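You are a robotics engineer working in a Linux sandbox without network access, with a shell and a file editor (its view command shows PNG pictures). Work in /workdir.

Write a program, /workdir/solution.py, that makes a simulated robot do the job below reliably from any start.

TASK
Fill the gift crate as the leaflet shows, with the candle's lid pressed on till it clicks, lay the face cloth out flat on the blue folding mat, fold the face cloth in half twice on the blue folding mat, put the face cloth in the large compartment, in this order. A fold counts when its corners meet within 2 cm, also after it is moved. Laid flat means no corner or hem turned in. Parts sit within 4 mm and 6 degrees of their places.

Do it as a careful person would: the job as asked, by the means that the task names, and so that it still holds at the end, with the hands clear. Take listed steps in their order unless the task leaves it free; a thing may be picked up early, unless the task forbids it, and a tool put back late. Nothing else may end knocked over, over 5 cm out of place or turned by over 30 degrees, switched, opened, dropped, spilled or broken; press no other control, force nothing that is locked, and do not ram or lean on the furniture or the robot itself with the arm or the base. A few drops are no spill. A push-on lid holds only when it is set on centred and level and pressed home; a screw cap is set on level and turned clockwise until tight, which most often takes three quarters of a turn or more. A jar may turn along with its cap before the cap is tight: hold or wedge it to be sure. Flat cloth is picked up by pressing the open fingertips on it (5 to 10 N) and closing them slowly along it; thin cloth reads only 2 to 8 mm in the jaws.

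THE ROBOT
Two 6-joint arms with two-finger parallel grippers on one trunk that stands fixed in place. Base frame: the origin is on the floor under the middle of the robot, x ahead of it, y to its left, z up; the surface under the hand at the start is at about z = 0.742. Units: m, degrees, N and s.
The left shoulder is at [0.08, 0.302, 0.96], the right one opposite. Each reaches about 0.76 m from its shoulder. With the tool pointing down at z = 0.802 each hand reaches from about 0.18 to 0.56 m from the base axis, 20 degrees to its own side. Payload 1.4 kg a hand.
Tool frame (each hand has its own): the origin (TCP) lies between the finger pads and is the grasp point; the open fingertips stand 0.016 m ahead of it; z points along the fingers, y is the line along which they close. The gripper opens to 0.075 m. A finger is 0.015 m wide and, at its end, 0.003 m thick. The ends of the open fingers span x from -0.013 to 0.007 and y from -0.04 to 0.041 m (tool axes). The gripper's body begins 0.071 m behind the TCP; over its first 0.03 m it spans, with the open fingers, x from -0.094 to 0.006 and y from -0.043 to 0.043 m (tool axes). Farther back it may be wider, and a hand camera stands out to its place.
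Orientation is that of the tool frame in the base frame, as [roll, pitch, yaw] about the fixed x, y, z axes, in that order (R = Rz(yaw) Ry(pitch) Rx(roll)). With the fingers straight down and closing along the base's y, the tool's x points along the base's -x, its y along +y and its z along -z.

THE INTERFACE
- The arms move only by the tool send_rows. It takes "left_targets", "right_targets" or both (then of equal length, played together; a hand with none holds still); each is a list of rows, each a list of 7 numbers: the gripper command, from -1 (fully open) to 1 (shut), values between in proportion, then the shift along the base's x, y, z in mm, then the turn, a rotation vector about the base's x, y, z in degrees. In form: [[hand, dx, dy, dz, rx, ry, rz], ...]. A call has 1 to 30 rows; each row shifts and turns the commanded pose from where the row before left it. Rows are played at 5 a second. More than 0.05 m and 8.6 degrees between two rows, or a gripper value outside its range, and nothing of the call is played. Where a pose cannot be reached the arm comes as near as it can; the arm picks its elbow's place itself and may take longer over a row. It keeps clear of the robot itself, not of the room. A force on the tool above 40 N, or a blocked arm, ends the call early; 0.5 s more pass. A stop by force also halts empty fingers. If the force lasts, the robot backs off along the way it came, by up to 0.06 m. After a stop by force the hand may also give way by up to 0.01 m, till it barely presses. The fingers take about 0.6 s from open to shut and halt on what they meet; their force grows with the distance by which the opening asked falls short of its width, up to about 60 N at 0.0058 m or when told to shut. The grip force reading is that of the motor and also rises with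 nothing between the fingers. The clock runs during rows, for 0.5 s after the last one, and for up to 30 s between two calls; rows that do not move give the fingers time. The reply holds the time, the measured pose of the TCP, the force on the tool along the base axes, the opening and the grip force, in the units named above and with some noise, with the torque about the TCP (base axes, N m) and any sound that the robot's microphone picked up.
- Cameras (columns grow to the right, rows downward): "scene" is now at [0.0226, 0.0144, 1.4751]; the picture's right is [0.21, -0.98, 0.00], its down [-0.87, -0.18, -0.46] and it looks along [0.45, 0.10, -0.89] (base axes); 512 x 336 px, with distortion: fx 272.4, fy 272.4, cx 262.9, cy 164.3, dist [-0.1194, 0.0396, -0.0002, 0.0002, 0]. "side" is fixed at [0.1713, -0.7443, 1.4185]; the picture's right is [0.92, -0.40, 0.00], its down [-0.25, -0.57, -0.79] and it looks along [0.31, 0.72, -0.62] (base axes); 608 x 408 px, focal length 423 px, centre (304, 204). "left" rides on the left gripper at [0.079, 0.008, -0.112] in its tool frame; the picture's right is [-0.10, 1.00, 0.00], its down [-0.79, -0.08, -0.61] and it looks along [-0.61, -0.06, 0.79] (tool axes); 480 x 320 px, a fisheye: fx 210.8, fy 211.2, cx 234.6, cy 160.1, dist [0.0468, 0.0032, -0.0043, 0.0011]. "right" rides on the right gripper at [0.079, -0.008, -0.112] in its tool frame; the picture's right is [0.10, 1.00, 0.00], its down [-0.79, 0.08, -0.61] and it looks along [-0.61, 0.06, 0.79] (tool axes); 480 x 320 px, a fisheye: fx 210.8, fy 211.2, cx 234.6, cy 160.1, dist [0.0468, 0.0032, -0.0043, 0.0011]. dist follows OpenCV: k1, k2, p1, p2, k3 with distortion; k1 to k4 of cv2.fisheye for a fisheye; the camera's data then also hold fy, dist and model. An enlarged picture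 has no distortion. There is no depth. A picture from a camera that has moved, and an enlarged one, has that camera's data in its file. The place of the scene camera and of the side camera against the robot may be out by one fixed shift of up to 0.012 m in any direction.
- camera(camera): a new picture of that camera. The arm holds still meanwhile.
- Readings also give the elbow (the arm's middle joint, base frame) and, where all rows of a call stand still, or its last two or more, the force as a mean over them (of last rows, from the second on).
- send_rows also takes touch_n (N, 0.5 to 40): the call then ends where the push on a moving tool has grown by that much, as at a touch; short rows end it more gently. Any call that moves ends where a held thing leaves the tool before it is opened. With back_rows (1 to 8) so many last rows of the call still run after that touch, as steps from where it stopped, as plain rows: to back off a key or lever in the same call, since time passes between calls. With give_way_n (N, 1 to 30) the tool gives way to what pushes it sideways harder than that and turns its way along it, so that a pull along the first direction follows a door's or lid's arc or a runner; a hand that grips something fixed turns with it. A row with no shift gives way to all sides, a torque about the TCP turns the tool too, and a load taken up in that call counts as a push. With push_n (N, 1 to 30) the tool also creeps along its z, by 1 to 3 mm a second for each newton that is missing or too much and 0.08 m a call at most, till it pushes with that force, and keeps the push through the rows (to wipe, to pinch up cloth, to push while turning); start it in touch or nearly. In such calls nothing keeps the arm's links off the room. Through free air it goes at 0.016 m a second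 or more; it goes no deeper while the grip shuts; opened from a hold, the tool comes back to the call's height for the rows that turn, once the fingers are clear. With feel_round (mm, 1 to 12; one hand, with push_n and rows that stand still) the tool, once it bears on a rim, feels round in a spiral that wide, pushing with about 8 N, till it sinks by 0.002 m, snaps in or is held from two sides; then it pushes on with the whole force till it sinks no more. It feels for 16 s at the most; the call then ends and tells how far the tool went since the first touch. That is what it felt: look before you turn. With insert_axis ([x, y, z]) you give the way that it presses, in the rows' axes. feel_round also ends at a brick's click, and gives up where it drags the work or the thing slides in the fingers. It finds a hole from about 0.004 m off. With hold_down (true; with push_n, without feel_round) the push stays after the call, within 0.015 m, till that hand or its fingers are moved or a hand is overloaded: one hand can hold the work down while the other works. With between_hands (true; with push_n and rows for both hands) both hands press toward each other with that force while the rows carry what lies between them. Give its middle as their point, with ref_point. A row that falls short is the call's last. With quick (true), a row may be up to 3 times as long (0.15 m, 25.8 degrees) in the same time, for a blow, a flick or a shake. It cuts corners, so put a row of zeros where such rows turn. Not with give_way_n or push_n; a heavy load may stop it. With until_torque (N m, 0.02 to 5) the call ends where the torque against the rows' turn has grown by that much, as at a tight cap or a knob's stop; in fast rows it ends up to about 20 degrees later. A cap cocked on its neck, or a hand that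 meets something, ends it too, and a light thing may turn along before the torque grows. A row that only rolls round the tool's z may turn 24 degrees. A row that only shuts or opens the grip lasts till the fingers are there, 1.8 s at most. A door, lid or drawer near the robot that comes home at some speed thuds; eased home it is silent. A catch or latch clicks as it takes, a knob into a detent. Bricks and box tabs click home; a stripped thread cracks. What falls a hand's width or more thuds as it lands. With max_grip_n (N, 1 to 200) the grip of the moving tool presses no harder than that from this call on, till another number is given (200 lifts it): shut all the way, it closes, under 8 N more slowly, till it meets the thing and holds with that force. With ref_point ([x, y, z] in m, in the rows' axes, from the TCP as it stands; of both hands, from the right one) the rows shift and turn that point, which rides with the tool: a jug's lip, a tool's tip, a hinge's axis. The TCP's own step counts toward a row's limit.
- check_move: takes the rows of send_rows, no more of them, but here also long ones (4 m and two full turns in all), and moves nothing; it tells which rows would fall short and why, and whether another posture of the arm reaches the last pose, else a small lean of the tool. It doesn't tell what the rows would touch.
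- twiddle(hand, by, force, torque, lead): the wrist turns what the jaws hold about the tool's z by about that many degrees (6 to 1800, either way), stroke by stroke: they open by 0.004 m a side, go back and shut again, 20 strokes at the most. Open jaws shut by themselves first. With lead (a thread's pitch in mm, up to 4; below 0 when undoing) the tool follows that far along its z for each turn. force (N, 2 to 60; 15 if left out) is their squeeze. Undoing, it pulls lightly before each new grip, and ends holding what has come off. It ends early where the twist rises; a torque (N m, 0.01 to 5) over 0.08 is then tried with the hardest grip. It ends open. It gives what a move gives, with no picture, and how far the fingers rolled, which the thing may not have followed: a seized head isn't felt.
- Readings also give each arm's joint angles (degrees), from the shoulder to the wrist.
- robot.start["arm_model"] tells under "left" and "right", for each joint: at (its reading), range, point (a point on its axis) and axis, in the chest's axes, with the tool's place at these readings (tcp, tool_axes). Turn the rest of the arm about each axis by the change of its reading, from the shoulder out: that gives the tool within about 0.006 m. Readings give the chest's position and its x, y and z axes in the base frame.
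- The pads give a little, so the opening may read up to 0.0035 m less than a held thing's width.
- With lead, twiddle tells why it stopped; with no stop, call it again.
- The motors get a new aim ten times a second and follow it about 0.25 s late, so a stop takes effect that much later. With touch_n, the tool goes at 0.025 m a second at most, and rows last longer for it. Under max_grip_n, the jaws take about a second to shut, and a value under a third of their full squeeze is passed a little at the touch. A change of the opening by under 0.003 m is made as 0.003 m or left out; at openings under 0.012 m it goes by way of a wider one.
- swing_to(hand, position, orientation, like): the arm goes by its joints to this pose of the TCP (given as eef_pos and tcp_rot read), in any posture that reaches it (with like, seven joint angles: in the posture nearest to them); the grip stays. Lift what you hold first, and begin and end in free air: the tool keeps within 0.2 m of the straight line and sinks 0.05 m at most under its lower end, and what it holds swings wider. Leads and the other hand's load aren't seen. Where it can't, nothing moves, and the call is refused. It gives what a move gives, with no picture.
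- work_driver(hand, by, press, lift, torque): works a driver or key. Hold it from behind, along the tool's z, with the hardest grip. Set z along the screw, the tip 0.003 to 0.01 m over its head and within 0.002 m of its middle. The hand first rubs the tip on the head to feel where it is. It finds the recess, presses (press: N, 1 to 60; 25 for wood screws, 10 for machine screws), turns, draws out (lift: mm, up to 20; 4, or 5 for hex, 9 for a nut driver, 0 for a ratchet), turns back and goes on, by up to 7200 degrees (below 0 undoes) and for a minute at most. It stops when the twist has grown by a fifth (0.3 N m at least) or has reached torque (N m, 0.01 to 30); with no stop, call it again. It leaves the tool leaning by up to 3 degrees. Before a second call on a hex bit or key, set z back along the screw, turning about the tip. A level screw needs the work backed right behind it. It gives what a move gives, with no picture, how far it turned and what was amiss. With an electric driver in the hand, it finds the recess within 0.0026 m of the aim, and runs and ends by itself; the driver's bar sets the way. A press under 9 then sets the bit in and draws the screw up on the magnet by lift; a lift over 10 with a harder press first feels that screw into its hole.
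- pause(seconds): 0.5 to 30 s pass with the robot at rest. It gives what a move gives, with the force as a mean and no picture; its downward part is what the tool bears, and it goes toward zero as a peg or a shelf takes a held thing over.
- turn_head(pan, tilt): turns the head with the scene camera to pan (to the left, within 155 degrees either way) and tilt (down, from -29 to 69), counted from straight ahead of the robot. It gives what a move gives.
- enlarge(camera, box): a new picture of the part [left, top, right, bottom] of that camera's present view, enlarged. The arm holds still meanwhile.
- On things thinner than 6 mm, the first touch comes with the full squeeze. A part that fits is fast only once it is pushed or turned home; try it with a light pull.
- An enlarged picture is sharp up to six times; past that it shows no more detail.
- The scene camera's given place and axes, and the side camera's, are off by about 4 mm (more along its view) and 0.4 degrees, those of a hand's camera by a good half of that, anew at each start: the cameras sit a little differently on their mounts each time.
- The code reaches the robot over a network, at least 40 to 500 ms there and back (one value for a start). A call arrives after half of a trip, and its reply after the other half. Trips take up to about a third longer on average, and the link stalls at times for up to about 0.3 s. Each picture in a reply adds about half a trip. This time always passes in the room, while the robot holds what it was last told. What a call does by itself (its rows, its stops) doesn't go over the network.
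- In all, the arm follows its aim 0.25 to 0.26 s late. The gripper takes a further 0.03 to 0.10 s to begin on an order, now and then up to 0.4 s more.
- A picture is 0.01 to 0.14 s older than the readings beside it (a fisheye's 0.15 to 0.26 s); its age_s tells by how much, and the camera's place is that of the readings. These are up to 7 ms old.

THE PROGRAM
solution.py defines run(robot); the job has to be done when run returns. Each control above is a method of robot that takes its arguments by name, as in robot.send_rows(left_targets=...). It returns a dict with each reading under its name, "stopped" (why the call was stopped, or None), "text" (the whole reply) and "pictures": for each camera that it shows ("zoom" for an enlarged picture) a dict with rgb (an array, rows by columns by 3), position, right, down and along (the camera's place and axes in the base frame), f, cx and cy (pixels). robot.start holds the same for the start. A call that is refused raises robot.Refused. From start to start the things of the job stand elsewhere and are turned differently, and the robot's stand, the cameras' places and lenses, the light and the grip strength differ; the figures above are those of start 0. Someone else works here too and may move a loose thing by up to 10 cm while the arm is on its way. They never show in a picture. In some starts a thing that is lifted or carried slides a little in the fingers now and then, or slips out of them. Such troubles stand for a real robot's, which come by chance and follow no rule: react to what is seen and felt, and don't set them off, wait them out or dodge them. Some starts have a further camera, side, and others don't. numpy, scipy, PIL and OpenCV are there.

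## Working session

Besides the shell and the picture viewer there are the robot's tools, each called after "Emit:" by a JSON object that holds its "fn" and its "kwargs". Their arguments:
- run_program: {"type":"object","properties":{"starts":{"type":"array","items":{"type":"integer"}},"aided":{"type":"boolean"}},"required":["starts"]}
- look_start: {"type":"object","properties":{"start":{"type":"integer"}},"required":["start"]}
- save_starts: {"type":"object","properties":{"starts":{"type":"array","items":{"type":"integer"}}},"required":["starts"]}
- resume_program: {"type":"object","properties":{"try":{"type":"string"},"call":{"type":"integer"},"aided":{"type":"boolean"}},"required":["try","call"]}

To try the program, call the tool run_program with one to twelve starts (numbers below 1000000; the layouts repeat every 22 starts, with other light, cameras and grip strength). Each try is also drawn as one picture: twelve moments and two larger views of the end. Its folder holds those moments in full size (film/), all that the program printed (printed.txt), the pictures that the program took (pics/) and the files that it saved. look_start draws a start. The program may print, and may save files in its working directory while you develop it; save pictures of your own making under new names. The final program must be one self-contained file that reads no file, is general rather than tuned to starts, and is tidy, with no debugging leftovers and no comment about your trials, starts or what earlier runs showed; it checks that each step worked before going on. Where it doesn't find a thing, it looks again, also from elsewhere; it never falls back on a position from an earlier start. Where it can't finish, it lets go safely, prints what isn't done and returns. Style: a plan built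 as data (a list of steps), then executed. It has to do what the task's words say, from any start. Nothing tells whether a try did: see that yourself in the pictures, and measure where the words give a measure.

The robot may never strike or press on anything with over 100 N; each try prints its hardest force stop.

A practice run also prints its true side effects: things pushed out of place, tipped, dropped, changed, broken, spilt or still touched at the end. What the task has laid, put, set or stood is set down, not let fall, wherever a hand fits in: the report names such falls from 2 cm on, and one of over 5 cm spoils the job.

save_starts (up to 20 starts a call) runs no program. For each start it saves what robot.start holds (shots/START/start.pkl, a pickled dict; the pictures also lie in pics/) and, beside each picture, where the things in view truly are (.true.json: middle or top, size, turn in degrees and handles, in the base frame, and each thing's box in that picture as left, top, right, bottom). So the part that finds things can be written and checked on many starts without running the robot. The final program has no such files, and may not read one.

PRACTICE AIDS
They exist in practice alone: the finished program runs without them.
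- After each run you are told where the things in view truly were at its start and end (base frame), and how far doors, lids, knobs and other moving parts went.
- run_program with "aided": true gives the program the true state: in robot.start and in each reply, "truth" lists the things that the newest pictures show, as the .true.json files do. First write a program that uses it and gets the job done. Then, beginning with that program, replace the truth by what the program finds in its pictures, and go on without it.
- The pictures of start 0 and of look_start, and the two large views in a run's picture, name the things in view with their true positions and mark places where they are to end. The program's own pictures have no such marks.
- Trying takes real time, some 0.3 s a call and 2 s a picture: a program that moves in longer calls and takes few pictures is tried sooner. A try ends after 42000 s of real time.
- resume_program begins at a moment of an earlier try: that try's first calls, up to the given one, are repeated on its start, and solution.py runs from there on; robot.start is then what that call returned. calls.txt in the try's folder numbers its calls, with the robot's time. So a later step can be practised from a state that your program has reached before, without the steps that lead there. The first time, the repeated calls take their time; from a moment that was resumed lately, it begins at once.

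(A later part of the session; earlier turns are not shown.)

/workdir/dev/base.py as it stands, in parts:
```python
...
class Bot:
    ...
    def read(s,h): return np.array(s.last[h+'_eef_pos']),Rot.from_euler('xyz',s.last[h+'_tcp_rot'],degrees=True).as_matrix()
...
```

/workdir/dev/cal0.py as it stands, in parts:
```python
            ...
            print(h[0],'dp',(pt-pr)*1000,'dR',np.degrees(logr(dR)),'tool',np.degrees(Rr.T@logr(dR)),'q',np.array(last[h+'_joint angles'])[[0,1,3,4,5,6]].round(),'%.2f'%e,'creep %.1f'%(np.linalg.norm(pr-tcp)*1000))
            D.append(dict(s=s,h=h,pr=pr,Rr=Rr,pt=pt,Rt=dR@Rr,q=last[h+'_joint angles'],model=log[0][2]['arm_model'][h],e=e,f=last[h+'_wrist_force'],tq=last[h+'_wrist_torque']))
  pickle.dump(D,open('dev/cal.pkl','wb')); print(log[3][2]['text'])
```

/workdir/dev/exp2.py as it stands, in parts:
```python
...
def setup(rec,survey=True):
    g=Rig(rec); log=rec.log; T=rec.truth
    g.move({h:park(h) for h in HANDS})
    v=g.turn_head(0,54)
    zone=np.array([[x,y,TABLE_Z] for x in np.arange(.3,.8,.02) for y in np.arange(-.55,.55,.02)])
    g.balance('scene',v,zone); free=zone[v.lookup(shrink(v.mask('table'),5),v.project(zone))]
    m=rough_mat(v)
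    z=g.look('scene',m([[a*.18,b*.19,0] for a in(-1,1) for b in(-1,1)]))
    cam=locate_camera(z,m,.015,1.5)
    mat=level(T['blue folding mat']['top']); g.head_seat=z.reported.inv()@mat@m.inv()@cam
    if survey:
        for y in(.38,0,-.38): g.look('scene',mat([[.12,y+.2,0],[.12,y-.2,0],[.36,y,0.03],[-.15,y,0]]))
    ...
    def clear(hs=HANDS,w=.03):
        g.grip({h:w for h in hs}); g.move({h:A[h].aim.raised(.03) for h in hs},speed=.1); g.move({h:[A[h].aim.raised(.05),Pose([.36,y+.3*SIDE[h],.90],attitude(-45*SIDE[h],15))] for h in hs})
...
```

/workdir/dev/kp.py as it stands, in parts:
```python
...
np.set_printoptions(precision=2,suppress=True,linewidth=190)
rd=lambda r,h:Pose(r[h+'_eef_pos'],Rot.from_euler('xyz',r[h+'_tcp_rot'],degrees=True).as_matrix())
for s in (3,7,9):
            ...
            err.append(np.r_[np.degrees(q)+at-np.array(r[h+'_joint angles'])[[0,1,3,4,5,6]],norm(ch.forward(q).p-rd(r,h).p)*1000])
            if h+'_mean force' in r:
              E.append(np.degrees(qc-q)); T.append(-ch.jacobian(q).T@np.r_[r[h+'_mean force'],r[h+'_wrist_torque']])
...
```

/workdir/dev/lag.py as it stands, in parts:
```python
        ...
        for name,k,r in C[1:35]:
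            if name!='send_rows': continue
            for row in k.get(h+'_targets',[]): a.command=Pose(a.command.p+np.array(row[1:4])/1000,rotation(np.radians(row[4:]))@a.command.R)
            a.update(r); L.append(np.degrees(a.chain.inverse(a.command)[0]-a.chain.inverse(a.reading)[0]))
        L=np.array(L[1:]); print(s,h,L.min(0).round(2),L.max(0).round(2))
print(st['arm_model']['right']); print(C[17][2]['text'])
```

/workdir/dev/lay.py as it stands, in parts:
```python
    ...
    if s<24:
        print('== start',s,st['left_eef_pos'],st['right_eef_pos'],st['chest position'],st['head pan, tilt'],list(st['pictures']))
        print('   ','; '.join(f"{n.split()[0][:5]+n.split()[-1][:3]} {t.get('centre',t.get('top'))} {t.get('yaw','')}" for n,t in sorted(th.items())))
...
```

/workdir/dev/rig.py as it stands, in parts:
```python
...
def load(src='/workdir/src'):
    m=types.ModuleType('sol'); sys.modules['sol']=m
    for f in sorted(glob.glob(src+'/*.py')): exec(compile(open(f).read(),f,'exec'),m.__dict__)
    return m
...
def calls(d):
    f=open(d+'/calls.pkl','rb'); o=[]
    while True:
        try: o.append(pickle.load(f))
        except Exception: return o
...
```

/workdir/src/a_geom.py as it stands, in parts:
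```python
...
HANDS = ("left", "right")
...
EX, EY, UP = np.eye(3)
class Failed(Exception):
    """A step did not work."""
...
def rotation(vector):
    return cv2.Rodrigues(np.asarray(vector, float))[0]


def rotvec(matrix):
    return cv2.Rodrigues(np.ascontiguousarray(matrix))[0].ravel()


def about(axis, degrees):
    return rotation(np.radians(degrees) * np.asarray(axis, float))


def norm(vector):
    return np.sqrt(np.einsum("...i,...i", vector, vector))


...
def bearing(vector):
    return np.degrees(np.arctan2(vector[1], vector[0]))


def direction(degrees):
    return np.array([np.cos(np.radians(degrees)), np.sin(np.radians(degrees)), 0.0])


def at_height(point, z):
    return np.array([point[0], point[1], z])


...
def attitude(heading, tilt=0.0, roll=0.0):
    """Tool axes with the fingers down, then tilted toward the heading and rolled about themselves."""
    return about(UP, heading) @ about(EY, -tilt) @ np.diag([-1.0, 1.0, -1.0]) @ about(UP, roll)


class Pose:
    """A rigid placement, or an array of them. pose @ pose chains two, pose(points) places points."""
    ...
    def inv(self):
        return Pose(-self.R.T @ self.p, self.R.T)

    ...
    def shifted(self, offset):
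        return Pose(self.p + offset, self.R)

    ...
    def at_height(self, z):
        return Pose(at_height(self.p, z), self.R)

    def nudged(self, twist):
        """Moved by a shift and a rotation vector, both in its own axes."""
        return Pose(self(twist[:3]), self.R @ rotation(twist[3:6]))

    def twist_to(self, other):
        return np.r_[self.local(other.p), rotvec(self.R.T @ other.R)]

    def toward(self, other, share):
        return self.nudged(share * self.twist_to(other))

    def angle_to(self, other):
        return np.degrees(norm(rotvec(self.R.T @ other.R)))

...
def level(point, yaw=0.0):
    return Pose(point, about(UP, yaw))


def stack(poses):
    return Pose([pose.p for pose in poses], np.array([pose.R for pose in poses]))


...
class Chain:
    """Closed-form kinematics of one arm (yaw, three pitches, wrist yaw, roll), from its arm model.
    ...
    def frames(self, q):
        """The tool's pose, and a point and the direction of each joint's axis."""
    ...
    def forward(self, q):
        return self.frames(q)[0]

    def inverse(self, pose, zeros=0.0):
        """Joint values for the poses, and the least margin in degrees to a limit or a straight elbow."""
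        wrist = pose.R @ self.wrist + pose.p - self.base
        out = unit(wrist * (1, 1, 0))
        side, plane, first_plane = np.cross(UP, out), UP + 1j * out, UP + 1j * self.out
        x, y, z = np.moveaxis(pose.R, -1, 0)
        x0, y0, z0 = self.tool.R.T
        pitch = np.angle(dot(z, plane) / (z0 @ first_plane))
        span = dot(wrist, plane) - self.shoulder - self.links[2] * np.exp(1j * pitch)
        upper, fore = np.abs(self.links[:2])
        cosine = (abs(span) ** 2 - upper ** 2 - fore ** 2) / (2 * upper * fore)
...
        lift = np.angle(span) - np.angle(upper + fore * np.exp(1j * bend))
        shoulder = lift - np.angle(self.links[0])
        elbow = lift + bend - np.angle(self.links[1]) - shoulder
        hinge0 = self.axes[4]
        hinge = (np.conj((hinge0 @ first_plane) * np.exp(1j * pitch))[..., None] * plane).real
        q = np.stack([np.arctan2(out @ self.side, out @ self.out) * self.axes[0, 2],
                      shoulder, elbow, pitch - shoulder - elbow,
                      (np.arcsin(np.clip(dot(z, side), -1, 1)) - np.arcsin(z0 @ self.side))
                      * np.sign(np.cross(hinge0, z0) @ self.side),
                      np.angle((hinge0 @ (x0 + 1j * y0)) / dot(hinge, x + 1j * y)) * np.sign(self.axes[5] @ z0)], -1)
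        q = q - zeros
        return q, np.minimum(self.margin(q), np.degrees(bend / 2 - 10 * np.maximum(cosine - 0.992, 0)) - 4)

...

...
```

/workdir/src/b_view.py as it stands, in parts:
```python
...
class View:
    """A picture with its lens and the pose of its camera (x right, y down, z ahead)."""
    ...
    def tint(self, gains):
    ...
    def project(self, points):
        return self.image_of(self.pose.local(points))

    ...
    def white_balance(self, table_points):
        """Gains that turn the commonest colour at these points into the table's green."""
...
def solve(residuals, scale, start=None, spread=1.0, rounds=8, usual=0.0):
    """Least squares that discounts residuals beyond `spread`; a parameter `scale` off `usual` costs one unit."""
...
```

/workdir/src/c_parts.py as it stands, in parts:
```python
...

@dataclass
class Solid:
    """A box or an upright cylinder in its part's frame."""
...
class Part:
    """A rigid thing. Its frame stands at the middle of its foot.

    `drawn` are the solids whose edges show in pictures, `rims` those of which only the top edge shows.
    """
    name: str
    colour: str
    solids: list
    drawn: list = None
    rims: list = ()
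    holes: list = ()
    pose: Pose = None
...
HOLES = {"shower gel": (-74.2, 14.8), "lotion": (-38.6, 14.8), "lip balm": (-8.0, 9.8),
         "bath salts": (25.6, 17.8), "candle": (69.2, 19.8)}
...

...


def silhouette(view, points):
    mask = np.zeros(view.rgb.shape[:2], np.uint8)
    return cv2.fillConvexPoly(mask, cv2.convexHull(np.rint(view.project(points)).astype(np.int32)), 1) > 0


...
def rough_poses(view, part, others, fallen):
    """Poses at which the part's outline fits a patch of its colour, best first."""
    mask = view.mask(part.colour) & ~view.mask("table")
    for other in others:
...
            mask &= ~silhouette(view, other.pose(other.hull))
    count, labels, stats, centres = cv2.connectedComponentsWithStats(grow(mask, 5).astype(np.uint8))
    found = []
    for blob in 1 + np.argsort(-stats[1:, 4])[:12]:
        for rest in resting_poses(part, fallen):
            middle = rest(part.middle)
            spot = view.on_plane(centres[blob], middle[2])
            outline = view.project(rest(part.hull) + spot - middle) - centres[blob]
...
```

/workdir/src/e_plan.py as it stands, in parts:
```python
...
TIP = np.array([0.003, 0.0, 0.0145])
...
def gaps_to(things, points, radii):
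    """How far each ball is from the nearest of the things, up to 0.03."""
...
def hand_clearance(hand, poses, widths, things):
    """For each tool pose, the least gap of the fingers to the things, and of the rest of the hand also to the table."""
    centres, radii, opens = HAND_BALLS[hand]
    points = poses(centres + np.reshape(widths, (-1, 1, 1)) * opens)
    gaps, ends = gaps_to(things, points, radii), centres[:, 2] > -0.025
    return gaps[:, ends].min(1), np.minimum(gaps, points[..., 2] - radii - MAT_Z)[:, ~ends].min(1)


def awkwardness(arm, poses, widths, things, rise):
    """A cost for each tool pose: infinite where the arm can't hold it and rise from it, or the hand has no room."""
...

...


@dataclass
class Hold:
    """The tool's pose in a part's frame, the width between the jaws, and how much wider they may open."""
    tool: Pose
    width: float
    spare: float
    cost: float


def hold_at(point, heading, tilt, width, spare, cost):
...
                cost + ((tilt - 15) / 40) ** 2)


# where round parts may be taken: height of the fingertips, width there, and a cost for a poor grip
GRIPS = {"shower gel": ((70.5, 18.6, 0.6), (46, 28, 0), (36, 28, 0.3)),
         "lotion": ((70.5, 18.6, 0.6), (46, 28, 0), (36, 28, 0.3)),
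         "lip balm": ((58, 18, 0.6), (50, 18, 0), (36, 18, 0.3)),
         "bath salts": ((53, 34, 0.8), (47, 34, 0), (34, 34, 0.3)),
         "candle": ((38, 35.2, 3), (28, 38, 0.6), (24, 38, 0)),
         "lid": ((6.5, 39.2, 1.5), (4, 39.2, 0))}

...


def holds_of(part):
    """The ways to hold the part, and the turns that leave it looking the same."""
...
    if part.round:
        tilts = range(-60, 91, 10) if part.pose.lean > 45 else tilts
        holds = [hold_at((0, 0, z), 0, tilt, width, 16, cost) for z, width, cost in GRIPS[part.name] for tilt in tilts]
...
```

View /workdir/view/a.png

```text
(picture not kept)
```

```bash
cd /workdir; python3 - <<'E'
p='/workdir/src/e_plan.py'; s=open(p).read()
i=s.index('@dataclass\nclass Hold:')
s=s[:i]+'''def fingertips_at(point, heading, tilt, roll=0.0):
    """The tool's pose with the fingertips at the point, set forward so that the pads bear right above it."""
    axes = attitude(heading, tilt, roll)
    return Pose(point + 0.00019 * (tilt - 21) * direction(heading) - axes @ TIP, axes)


@dataclass
class Hold:
    """The tool's pose in a part's frame, the width between the jaws, and how much wider they may open."""
    tool: Pose
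    width: float
    spare: float
    cost: float


def hold_at(point, heading, tilt, width, spare, cost):
    """A hold from lengths in millimetres."""
    return Hold(fingertips_at(np.array(point) / 1000, heading, tilt), width / 1000, spare / 1000,
                cost + ((tilt - 15) / 40) ** 2)


# where round parts may be taken: height of the fingertips, width there, and a cost for a poor grip
GRIPS = {"shower gel": ((70.5, 18.6, 0.6), (46, 28, 0), (36, 28, 0.3)),
         "lotion": ((70.5, 18.6, 0.6), (46, 28, 0), (36, 28, 0.3)),
         "lip balm": ((58, 18, 0.6), (50, 18, 0), (36, 18, 0.3)),
         "bath salts": ((53, 34, 0.8), (47, 34, 0), (34, 34, 0.3)),
         "candle": ((38, 35.2, 3), (28, 38, 0.6), (24, 38, 0)),
         "lid": ((6.5, 39.2, 1.5), (4, 39.2, 0))}

# where shut fingertips take hold of a part to slide it over the table, and how far it may be slid
HOOKS = {"crate": ([(-0.122, 0, 0.030)], 0.036),
         "insert": ([(x / 1000, 0, 0.020) for x, radius in HOLES.values() if radius > 12], 0.12),
         "lid": ([(0, 0, 0.011)], 0.09)}


def holds_of(part):
    """The ways to hold the part, and the turns that leave it looking the same."""
    tilts = range(-10, 71, 5)
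    if part.round:
        tilts = range(-60, 91, 10) if part.pose.lean > 45 else tilts
        holds = [hold_at((0, 0, z), 0, tilt, width, 16, cost) for z, width, cost in GRIPS[part.name] for tilt in tilts]
        return holds, range(0, 360, 10)
    if part.name == "divider":
        return [hold_at((x, 0, 36), 0, tilt, 6, 22, (x / 60) ** 2)
                for x in range(-60, 61, 20) for tilt in range(-40, 51, 10)], (0, 180)
    webs = ((-56.4, 12, 1.5), (-8, 37, 0), (46.4, 11, 1))
    return ([hold_at((x, 0, 16), heading, tilt, width, 10, cost)
             for x, width, cost in webs for heading in (-90, 90) for tilt in range(0, 46, 5)]
            + [hold_at((x, 0, 12), heading, tilt, 52, 18, (x / 70) ** 2)
               for x in range(-75, 76, 25) for heading in (0, 180) for tilt in range(0, 56, 5)]), (0,)


@dataclass
class Carry:
    """One carry of a part: the arm, its hold, the tool's pose in the part's frame, and where the part goes."""
    arm: Arm
    hold: Hold
    grip: Pose
    place: Pose
    final: bool


class Planner:
    """Rates the ways to take and place one part among the other things."""

    def __init__(self, part, arms, things):
        self.part, self.arms, self.things = part, arms, things
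        self.holds, turns = holds_of(part)
        self.grips = (stack([level((0, 0, 0), turn) for turn in turns] * len(self.holds))
                      @ stack([hold.tool for hold in self.holds for _ in turns]))
        self.widths, self.spares, self.costs = np.repeat(
            [(hold.width, hold.spare, hold.cost / 2) for hold in self.holds], len(turns), 0).T

    def rate(self, hand, pose, depth=None):
        """For each hold, the least cost and the grip that has it, with the part at the pose, or so deep in a seat."""
        tools, spare = pose @ self.grips, self.spares if depth is None else 0.004
        costs = self.costs + awkwardness(self.arms[hand], tools, self.widths + spare, self.things, (depth or 0) + 0.015)
        costs[np.abs(tools.R[:, 2, 1]) > 0.12] = np.inf
        costs = costs.reshape(len(self.holds), -1)
        return costs.min(1), self.grips[np.arange(len(costs)) * costs.shape[1] + costs.argmin(1)]

    def cost_to_take(self, pose):
        return min(self.rate(hand, pose)[0].min() for hand in HANDS)

    def carry(self, goal, depth, stages):
        """The first carry on the cheapest way to the goal, or None. The part may be retaken at the stages."""
        poses = [self.part.pose] + stages
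        rated = [{hand: self.rate(hand, pose) for hand in HANDS} for pose in poses]
        seat = self.rate("right", goal, depth)
        best = [(np.inf, None)] * len(poses)
        for i in list(range(len(poses))) * 2 + [0]:
            ends = [(hand, poses[j], rated[j][hand], best[j][0] + 2)
                    for j in range(1, len(poses)) for hand in HANDS if j != i]
            for hand, pose, (costs, grips), onward in [("right", goal, seat, 0.0)] + ends:
                totals = rated[i][hand][0] + costs + onward
                k = totals.argmin()
                if totals[k] < best[i][0]:
                    grip = rated[i][hand][1][k]
                    place = pose @ grips[k] @ grip.inv()
                    best[i] = totals[k], Carry(self.arms[hand], self.holds[k], grip, place, pose is goal)
        return best[0][1]


def trail(part, hook, shift):
    """The poses that the part slides through when its hook is drawn by the shift."""
    pose, inertia = part.pose, (part.half[0] ** 2 + part.half[1] ** 2) / 4
    for _ in range(12):
        lever = at_height(pose(hook) - pose.p, 0)
        turn = np.cross(lever, shift / 12) / (inertia + lever @ lever)
        pose = Pose(pose.p + shift / 12 + lever - rotation(turn) @ lever, rotation(turn) @ pose.R)
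        yield pose


def plan_slide(part, arms, things, cost_at):
    """The arm, first tool pose and shift that slide the part to where cost_at is low; None if nothing is gained."""
    hooks, farthest = HOOKS.get(part.name, ([], 0))
    arm = min(arms.values(), key=lambda arm: norm(part.pose.p - arm.chain.base))
    room = min(0.006, gaps_to(things, part.pose(part.hull), 0).min())
    best, least = None, cost_at(part.pose) - 3
    for hook in hooks if least > 2 else []:
        out = bearing(part.pose(hook) - arm.chain.base)
        tools = stack([fingertips_at(part.pose(hook), out, tilt, roll)
                       for tilt in range(0, 66, 5) for roll in range(-90, 91, 45)])
        first = awkwardness(arm, tools, 0, things, 0.03)
        for way in map(direction, out + np.arange(90, 271, 22.5) if first.min() < np.inf else []):
            for step, pose in enumerate(trail(part, hook, farthest * way), 1):
                if gaps_to(things, pose(part.hull), 0).min() < room:
                    break
                if step % 3 == 0:
                    shift = way * farthest * step / 12
                    costs = first + sum(awkwardness(arm, tools.shifted(shift * s), 0, things, 0) for s in (0.5, 1))
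                    total = costs.min() / 6 + step / 12 + cost_at(pose)
                    if total < least:
                        best, least = (arm, tools[costs.argmin()], shift, pose), total
    return best


def plan_way(arm, target, things):
    """Tool poses, a row apart, of the lowest way to the target that keeps the hand and its load clear."""
    def between(a, b, stride):
        q_a, q_b = arm.joints_for(a)[0], arm.joints_for(b)[0]
        middle = arm.pose_at((q_a + q_b) / 2)
        length = max(max(norm(end.p - middle.p), end.angle_to(middle) / 175) for end in (a, b))
        return [arm.pose_at(q) for q in np.linspace(q_a, q_b, int(2 * length / stride + 1.95))]

    start, width = arm.aim, max(arm.opening, 0.06 * (arm.load is None))
    for lift in np.arange(0, 0.2, 0.015):
        a, b = (end.at_height(max(end.p[2], min(start.p[2], target.p[2]) + lift)) for end in (start, target))
        poses = stack(between(a, b, 0.015))
        gap = np.min(hand_clearance(arm.hand, poses, width, things))
        if arm.load:
            points = poses(arm.held(arm.load.hull))
            gap = min(gap, gaps_to(things, points, 0.004).min(), points[..., 2].min() - MAT_Z)
        if gap > 0.014 and poses.p[:, 2].min() > MAT_Z + 0.025:
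            break
    return [pose for ends in ((start, a), (a, b), (b, target)) for pose in between(*ends, 0.04)[1:]]
'''
open(p,'w').write(s)

p='/workdir/src/a_geom.py'; s=open(p).read()
s=s.replace("bend = np.arccos(np.clip(cosine, -1, 1))","bend = np.arccos(np.clip(cosine, -1, 0.992))")
s=s.replace("np.degrees(bend / 2 - 10 * np.maximum(cosine - 1, 0)) - 4)","np.degrees(bend / 2 - 10 * np.maximum(cosine - 0.992, 0)) - 4)")
open(p,'w').write(s)
E
cat > src/d_rig.py <<'E'


# ---------------------------------------------------------------- the robot

FULL_OPENING = 0.075

# how far a joint's command must lead it before friction lets it move; the elbow follows no such rule
DEAD_BAND = np.radians([0.06, 0.3, -np.inf, 0.4, 0.35, 0.4])


def read_pose(reply, hand):
    roll, pitch, yaw = reply[hand + "_tcp_rot"]
    return Pose(reply[hand + "_eef_pos"], about(UP, yaw) @ about(EY, pitch) @ about(EX, roll))


class Arm:
    """One arm: its readings, its standing command, its load, and the map from readings to true poses.

    The map has zero errors of the joints, sag of the pitch joints under the hand's weight,
    a shift of the arm's base, and the seat of the hand camera.
    """

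    PRIOR = np.r_[np.radians([0.7, 0.7, 0.7, 4, 1.5, 4]), 0.01, 0.01, 0.04,
                  [0.015] * 3, [0.004] * 3, np.radians([0.3] * 3)]
    USUAL = np.r_[np.zeros(8), 0.055, np.zeros(9)]

    def __init__(self, hand, start):
        self.hand = hand
        self.chain = Chain(start["arm_model"][hand], np.array(start["chest position"]))
        self.update(start)
        self.command, self.lead = self.reading, np.zeros(6)
        self.width = FULL_OPENING
        self.load = self.held = None
        self.lens = View(start["pictures"][hand])
        self.nominal_mount = self.reading.inv() @ self.lens.reported
        self.errors = self.USUAL.copy()
        self.sightings = []

    def update(self, reply):
        self.reading = read_pose(reply, self.hand)
        self.opening = reply[self.hand + "_opening"]
        self.force = np.array(reply.get(self.hand + "_mean force", reply[self.hand + "_wrist_force"]))

    def _bend(self, q, errors):
        pose, points, axes = self.chain.frames(q)
        levers = np.cross(axes[1:4], pose((-0.04, 0, -0.13)) - points[1:4]) @ -UP
        return errors[:6] + np.r_[0, errors[6:9] * (levers - (0.35, 0.25, 0.07)), 0, 0]

    def _true(self, q, errors):
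        return self.chain.forward(q + self._bend(q, errors)).shifted(errors[9:12])

    def pose_at(self, q):
        """The true pose of the tool at these motor angles."""
        return self._true(q, self.errors)

    def joints_for(self, pose):
        """Motor angles that bring the tool truly to the pose, or near it, and the margin left in degrees."""
        q, margin = self.chain.inverse(pose.shifted(-self.errors[9:12]), self.errors[:6])
        return self.chain.clip(q + self.errors[:6] - self._bend(q, self.errors)), margin

    def margin(self, poses):
        return self.chain.inverse(poses.shifted(-self.errors[9:12]), self.errors[:6])[1]

    @property
    def pose(self):
        return self.pose_at(self.chain.inverse(self.reading)[0])

    @property
    def aim(self):
        return self.pose_at(self.chain.inverse(self.command)[0] - self.lead)

    @property
    def camera(self):
        return self.pose @ self.nominal_mount.nudged(self.errors[12:])

    def learn(self, camera):
        """Refits the map with the camera's true pose at the present readings."""
        self.sightings.append((self.chain.inverse(self.reading)[0], camera))
        noise = np.repeat([0.0006, np.radians(0.15)], 3)

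        def misfit(errors):
            back = self.nominal_mount.nudged(errors[12:]).inv()
            return np.concatenate([self._true(q, errors).twist_to(seen @ back) / noise for q, seen in self.sightings])

        self.errors = solve(misfit, self.PRIOR, self.errors, spread=6.0, rounds=3, usual=self.USUAL)

    def lead_toward(self, pose):
        """Sets the lead that each joint's command needs for the tool to come to rest at the pose."""
        now = self.chain.inverse(self.reading)[0]
        lag = np.clip(self.chain.inverse(self.command)[0] - now, -0.02, 0.02)
        step = self.joints_for(pose)[0] - now
        self.lead = np.where(np.abs(step) > 4e-4, np.sign(step) * np.maximum(np.sign(step) * lag, DEAD_BAND), lag)


class Rig:
    """Moves the arms to true poses and takes pictures with known camera poses."""

    def __init__(self, robot):
        self.robot = robot
        self.arms = {hand: Arm(hand, robot.start) for hand in HANDS}
        self.head = View(robot.start["pictures"]["scene"])
        self.head_seat = Pose()
        self.reply = robot.start
        self.gains = dict.fromkeys(("scene",) + HANDS, 1.0)

    def call(self, control, **arguments):
        try:
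            reply = getattr(self.robot, control)(**arguments)
        except self.robot.Refused as refusal:
            raise Failed(f"the robot refused {control}: {refusal}") from None
        if "left_eef_pos" in reply:
            self.reply = reply
            for arm in self.arms.values():
                arm.update(reply)
        return reply

    def turn_head(self, pan, tilt):
        self.call("turn_head", pan=float(pan), tilt=float(tilt))
        self.head = self.look("scene")
        return self.head

    def balance(self, camera, view, table_points):
        gains = view.white_balance(table_points)
        view.tint(gains)
        self.gains[camera] = self.gains[camera] * gains

    def place_camera(self, camera, view):
        view.pose = view.reported @ self.head_seat if camera == "scene" else self.arms[camera].camera
        return view

    def look(self, camera, at=None, margin=0.0):
        """A picture of the camera's whole view, or an enlarged one of the points `at` with a margin."""
        arm = self.arms.get(camera)
        if at is None:
            picture = self.call("camera", camera=camera)["pictures"][camera]
        else:
            lens, at = self.place_camera(camera, arm.lens if arm else self.head), np.atleast_2d(at)
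            pixels, pad = lens.project(at), (margin * lens.focal[0] / norm(at - lens.pose.p))[:, None]
            low = np.clip((pixels - pad).min(0), 0, lens.size - 30)
            high = np.clip((pixels + pad).max(0), low + 30, lens.size)
            picture = self.call("enlarge", camera=camera, box=[int(x) for x in (*low, *high)])["pictures"]["zoom"]
        view = View(picture, self.gains[camera])
        if arm:
            arm.reading = view.reported @ arm.nominal_mount.inv()
        return self.place_camera(camera, view)

    def play(self, commands, rest=0, widths=None, **options):
        """Sends each hand through a list of motor poses, its jaws going evenly to `widths`, then rests some rows.

        Returns why it stopped early, if it did.
        """
        rows = {}
        for hand, poses in commands.items():
            arm = self.arms[hand]
            ramp = np.linspace(arm.width, (widths or {}).get(hand, arm.width), len(poses) + 1)[1:]
            arm.width = (widths or {}).get(hand, arm.width)
            grips = np.clip(1 - 2 * np.r_[ramp, [arm.width] * rest] / FULL_OPENING, -1, 1)
            steps = [np.r_[(b.p - a.p) * 1000, np.degrees(rotvec(b.R @ a.R.T))]
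                     for a, b in zip([arm.command] + poses, poses)] + [np.zeros(6)] * rest
            rows[hand + "_targets"] = np.c_[grips, steps].tolist()
        for first in range(0, len(grips), 30):
            reply = self.call("send_rows", **{key: r[first:first + 30] for key, r in rows.items()}, **options)
            stopped = reply["stopped"] or ("out of reach" if "out of reach" in reply["text"] else None)
            if stopped or "push_n" in options:
                for hand in commands:
                    self.arms[hand].command, self.arms[hand].lead = self.arms[hand].reading, np.zeros(6)
                return stopped
        for hand, poses in commands.items():
            if poses:
                self.arms[hand].command = poses[-1]
        return None

    def move(self, paths, speed=0.23, rest=0, rows=1, **options):
        """Moves the hands together through their lists of true poses; returns why it stopped early, if it did."""
        paths = {hand: [self.arms[hand].aim] + (path if isinstance(path, list) else [path])
                 for hand, path in paths.items()}
        commands = {hand: [] for hand in paths}
        for leg in range(1, max(len(path) for path in paths.values())):
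            ends = {hand: (path[min(leg - 1, len(path) - 1)], path[min(leg, len(path) - 1)])
                    for hand, path in paths.items()}
            count = int(np.ceil(max(max(norm(b.p - a.p) / (0.2 * speed), a.angle_to(b) / 8, rows)
                                    for a, b in ends.values())))
            for hand, (a, b) in ends.items():
                arm = self.arms[hand]
                commands[hand] += [arm.chain.forward(arm.joints_for(a.toward(b, i / count))[0] + arm.lead)
                                   for i in range(1, count + 1)]
        return self.play(commands, rest, **options)

    def steer(self, arm, pose, speed=0.1, **options):
        """A fine move that allows for the joints' friction."""
        arm.lead_toward(pose)
        return self.move({arm.hand: pose}, speed, **options)

    def grip(self, widths, rows=1, **options):
        return self.play({hand: [] for hand in widths}, rows, widths, **options)
E
python3 - <<'E'
p='/workdir/src/a_geom.py'; s=open(p).read()
s+='''
    def clip(self, q):
        return np.clip(q, self.limits[:, 0] + 0.003, self.limits[:, 1] - 0.003)
'''
open(p,'w').write(s)
p='/workdir/src/c_parts.py'; s=open(p).read()
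s=s.replace("if other is not part and other.pose is not None and not other.round:","if other is not part and other.pose is not None and other.colour in LOOKALIKES.get(part.colour, ()):")
s=s.replace('''def silhouette(view''','''# colours that may be mistaken for one another
LOOKALIKES = {"cork": ("wood",), "orange": ("wood", "cork"), "gold": ("wood", "cork", "gold"), "white": ("wood", "white")}


def silhouette(view''')
open(p,'w').write(s)
E
python3 - <<'E'
import sys; sys.path.insert(0,'/workdir/dev')
from rig import *
import glob
seen=set()
for d in ('004_start3','005_start3','003_start3'):
  for name,k,r in calls('/workdir/runs/'+d) if glob.glob('/workdir/runs/'+d+'/calls.pkl') else []:
    if 'push_n' in k or 'touch_n' in k: print(d,{a:b for a,b in k.items() if 'targ' not in a}); print(r['text']); print(list(r))
E
grep -A6 'near' runs/004_start3/log.txt | cut -c1-220
```

```text
005_start3 {'touch_n': 4}
clock: 111.0
left_eef_pos: [0.2187, 0.5483, 0.9801]
left_tcp_rot: [180.0, 9.5, -134.3]
left_wrist_force: [0.1, 0.2, -0.8]
left_wrist_torque: [0.01, 0.01, -0.04]
left_opening: 0.075
left_grasp_force: 0.1
left_joint angles: [-56.8, 5.6, 0.0, 97.7, 67.3, 88.2, -11.0]
left_elbow: [0.0849, 0.338, 1.2229]
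right_eef_pos: [0.3724, 0.0149, 0.7621]
right_tcp_rot: [177.5, 34.7, -138.5]
right_wrist_force: [-2.3, -2.4, 1.7]
right_wrist_torque: [0.0, -0.03, -0.02]
right_opening: 0.0
right_grasp_force: 0.1
right_joint angles: [44.7, 36.0, 0.0, 116.2, -7.1, 89.3, 2.6]
right_elbow: [0.185, -0.1768, 1.1728]
right joints allow a turn about the tool's z of: [120.0, -120.0]
chest position: [-0.0001, -0.0002, 0.96]
chest axes: [[1.0, 0.0, 0.0], [0.0, 1.0, 0.0], [0.0, 0.0, 1.0]]
head pan, tilt: [0.1, 54.0]
stops so far: 1, the hardest at 51 N
stopped in row 4 (right hand): the force on the tool changed by as much as was asked; the commanded pose now lies on the row's line, as far along as the tool got
['stopped', 'text', 'clock', 'left_eef_pos', 'left_tcp_rot', 'left_wrist_force', 'left_wrist_torque', 'left_opening', 'left_grasp_force', 'left_joint angles', 'left_elbow', 'right_eef_pos', 'right_tcp_rot', 'right_wrist_force', 'right_wrist_torque', 'right_opening', 'right_grasp_force', 'right_joint angles', 'right_elbow', "right joints allow a turn about the tool's z of", 'chest position', 'chest axes', 'head pan, tilt', 'stops so far', 'stopped in row 4 (right hand)', 'truth', 'pictures']
005_start3 {'push_n': 10}
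clock: 117.9
left_eef_pos: [0.2187, 0.5483, 0.9801]
left_tcp_rot: [180.0, 9.5, -134.3]
left_wrist_force: [-0.3, 0.7, -0.5]
left_mean force: [0.27, 0.11, 0.11]
left_wrist_torque: [-0.01, 0.0, -0.03]
left_opening: 0.075
left_grasp_force: 0.0
left_joint angles: [-56.8, 5.6, 0.0, 97.7, 67.3, 88.2, -11.0]
left_elbow: [0.0849, 0.338, 1.2229]
right_eef_pos: [0.3779, 0.0207, 0.7613]
right_tcp_rot: [177.4, 35.8, -138.4]
right_wrist_force: [-4.3, -3.8, 10.5]
right_mean force: [-4.68, -4.51, 9.48]
right_wrist_torque: [-0.06, 0.04, -0.08]
right_opening: 0.0
right_grasp_force: 0.1
right_joint angles: [44.7, 37.1, 0.0, 115.2, -8.2, 89.2, 2.5]
right_elbow: [0.1869, -0.1741, 1.1712]
right joints allow a turn about the tool's z of: [120.0, -120.0]
chest position: [-0.0003, -0.0003, 0.96]
chest axes: [[1.0, 0.0, 0.0003], [0.0, 1.0, 0.0001], [-0.0003, -0.0001, 1.0]]
head pan, tilt: [0.1, 54.0]
stops so far: 1, the hardest at 51 N
['stopped', 'text', 'clock', 'left_eef_pos', 'left_tcp_rot', 'left_wrist_force', 'left_mean force', 'left_wrist_torque', 'left_opening', 'left_grasp_force', 'left_joint angles', 'left_elbow', 'right_eef_pos', 'right_tcp_rot', 'right_wrist_force', 'right_mean force', 'right_wrist_torque', 'right_opening', 'right_grasp_force', 'right_joint angles', 'right_elbow', "right joints allow a turn about the tool's z of", 'chest position', 'chest axes', 'head pan, tilt', 'stops so far', 'truth', 'pictures']grep: runs/004_start3/log.txt: No such file or directory
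```

```bash
cd /workdir; tail -9 runs/005_start3/log.txt | cut -c1-230; grep -h -o "out of reach.*" runs/*/log.txt | cut -c1-300 | sort | uniq -c | sort -rn | head -5
```

```text
[87 115s] near q [ 61.24  29.48  13.79 -80.42  -1.24  18.79] cmd-q [ 0.04  0.05  0.    0.14 -0.12 -0.13] p [0.3809 0.0151 0.7616] F [-0.36 -0.04  1.23] [-0.03, 0.04, -0.03] 0.0
[88 118s]   ! send_rows None ['stops so far: 1, the hardest at 51 N']
[88 118s] None
[88 118s] push q [ 61.38  30.73  12.76 -79.82  -1.21  18.76] cmd-q [-0.1  -1.19  1.04 -0.46 -0.15 -0.11] p [0.3808 0.0164 0.7562] F [-4.68 -4.51  9.48] [-0.06, 0.04, -0.08] 0.0
[89 119s]   ! send_rows None ['stops so far: 1, the hardest at 51 N']
[89 119s] still q [ 61.37  30.72  12.78 -79.83  -1.22  18.76] cmd-q [-0.09 -1.18  1.02 -0.45 -0.15 -0.1 ] p [0.3808 0.0163 0.7562] F [-4.4  -4.39 10.4 ] [-0.01, 0.06, -0.04] 0.0
[90 121s]   ! send_rows None ['stops so far: 1, the hardest at 51 N']
[90 121s] back q [ 61.34  28.6   12.6  -78.65  -1.23  18.78] cmd-q [-0.06 -1.84  0.71  1.61 -0.14 -0.12] p [0.3836 0.0189 0.7706] F [ 0.51  0.64 -1.69] [0.03, -0.06, -0.01] 0.0
[90 121s] END wall 301 cpu 2
      3 out of reach, approached as far as the arm can: row 1 (row 1: the arm would meet the other arm; short by 0.004 m and 0.0 degrees)']
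      2 out of reach, approached as far as the arm can: row 1 (row 1: the arm would meet the robot's body; short by 0.004 m and 0.0 degrees)"]
      1 out of reach, approached as far as the arm can: row 8 (row 8: the arm would meet the other arm; short by 0.015 m and 0.0 degrees)']
      1 out of reach, approached as far as the arm can: row 5 (row 5: the arm would meet the robot's body; short by 0.01 m and 0.0 degrees)"]
      1 out of reach, approached as far as the arm can: row 5 (row 5: the arm would meet the robot's body; short by 0.009 m and 0.0 degrees)"]
```

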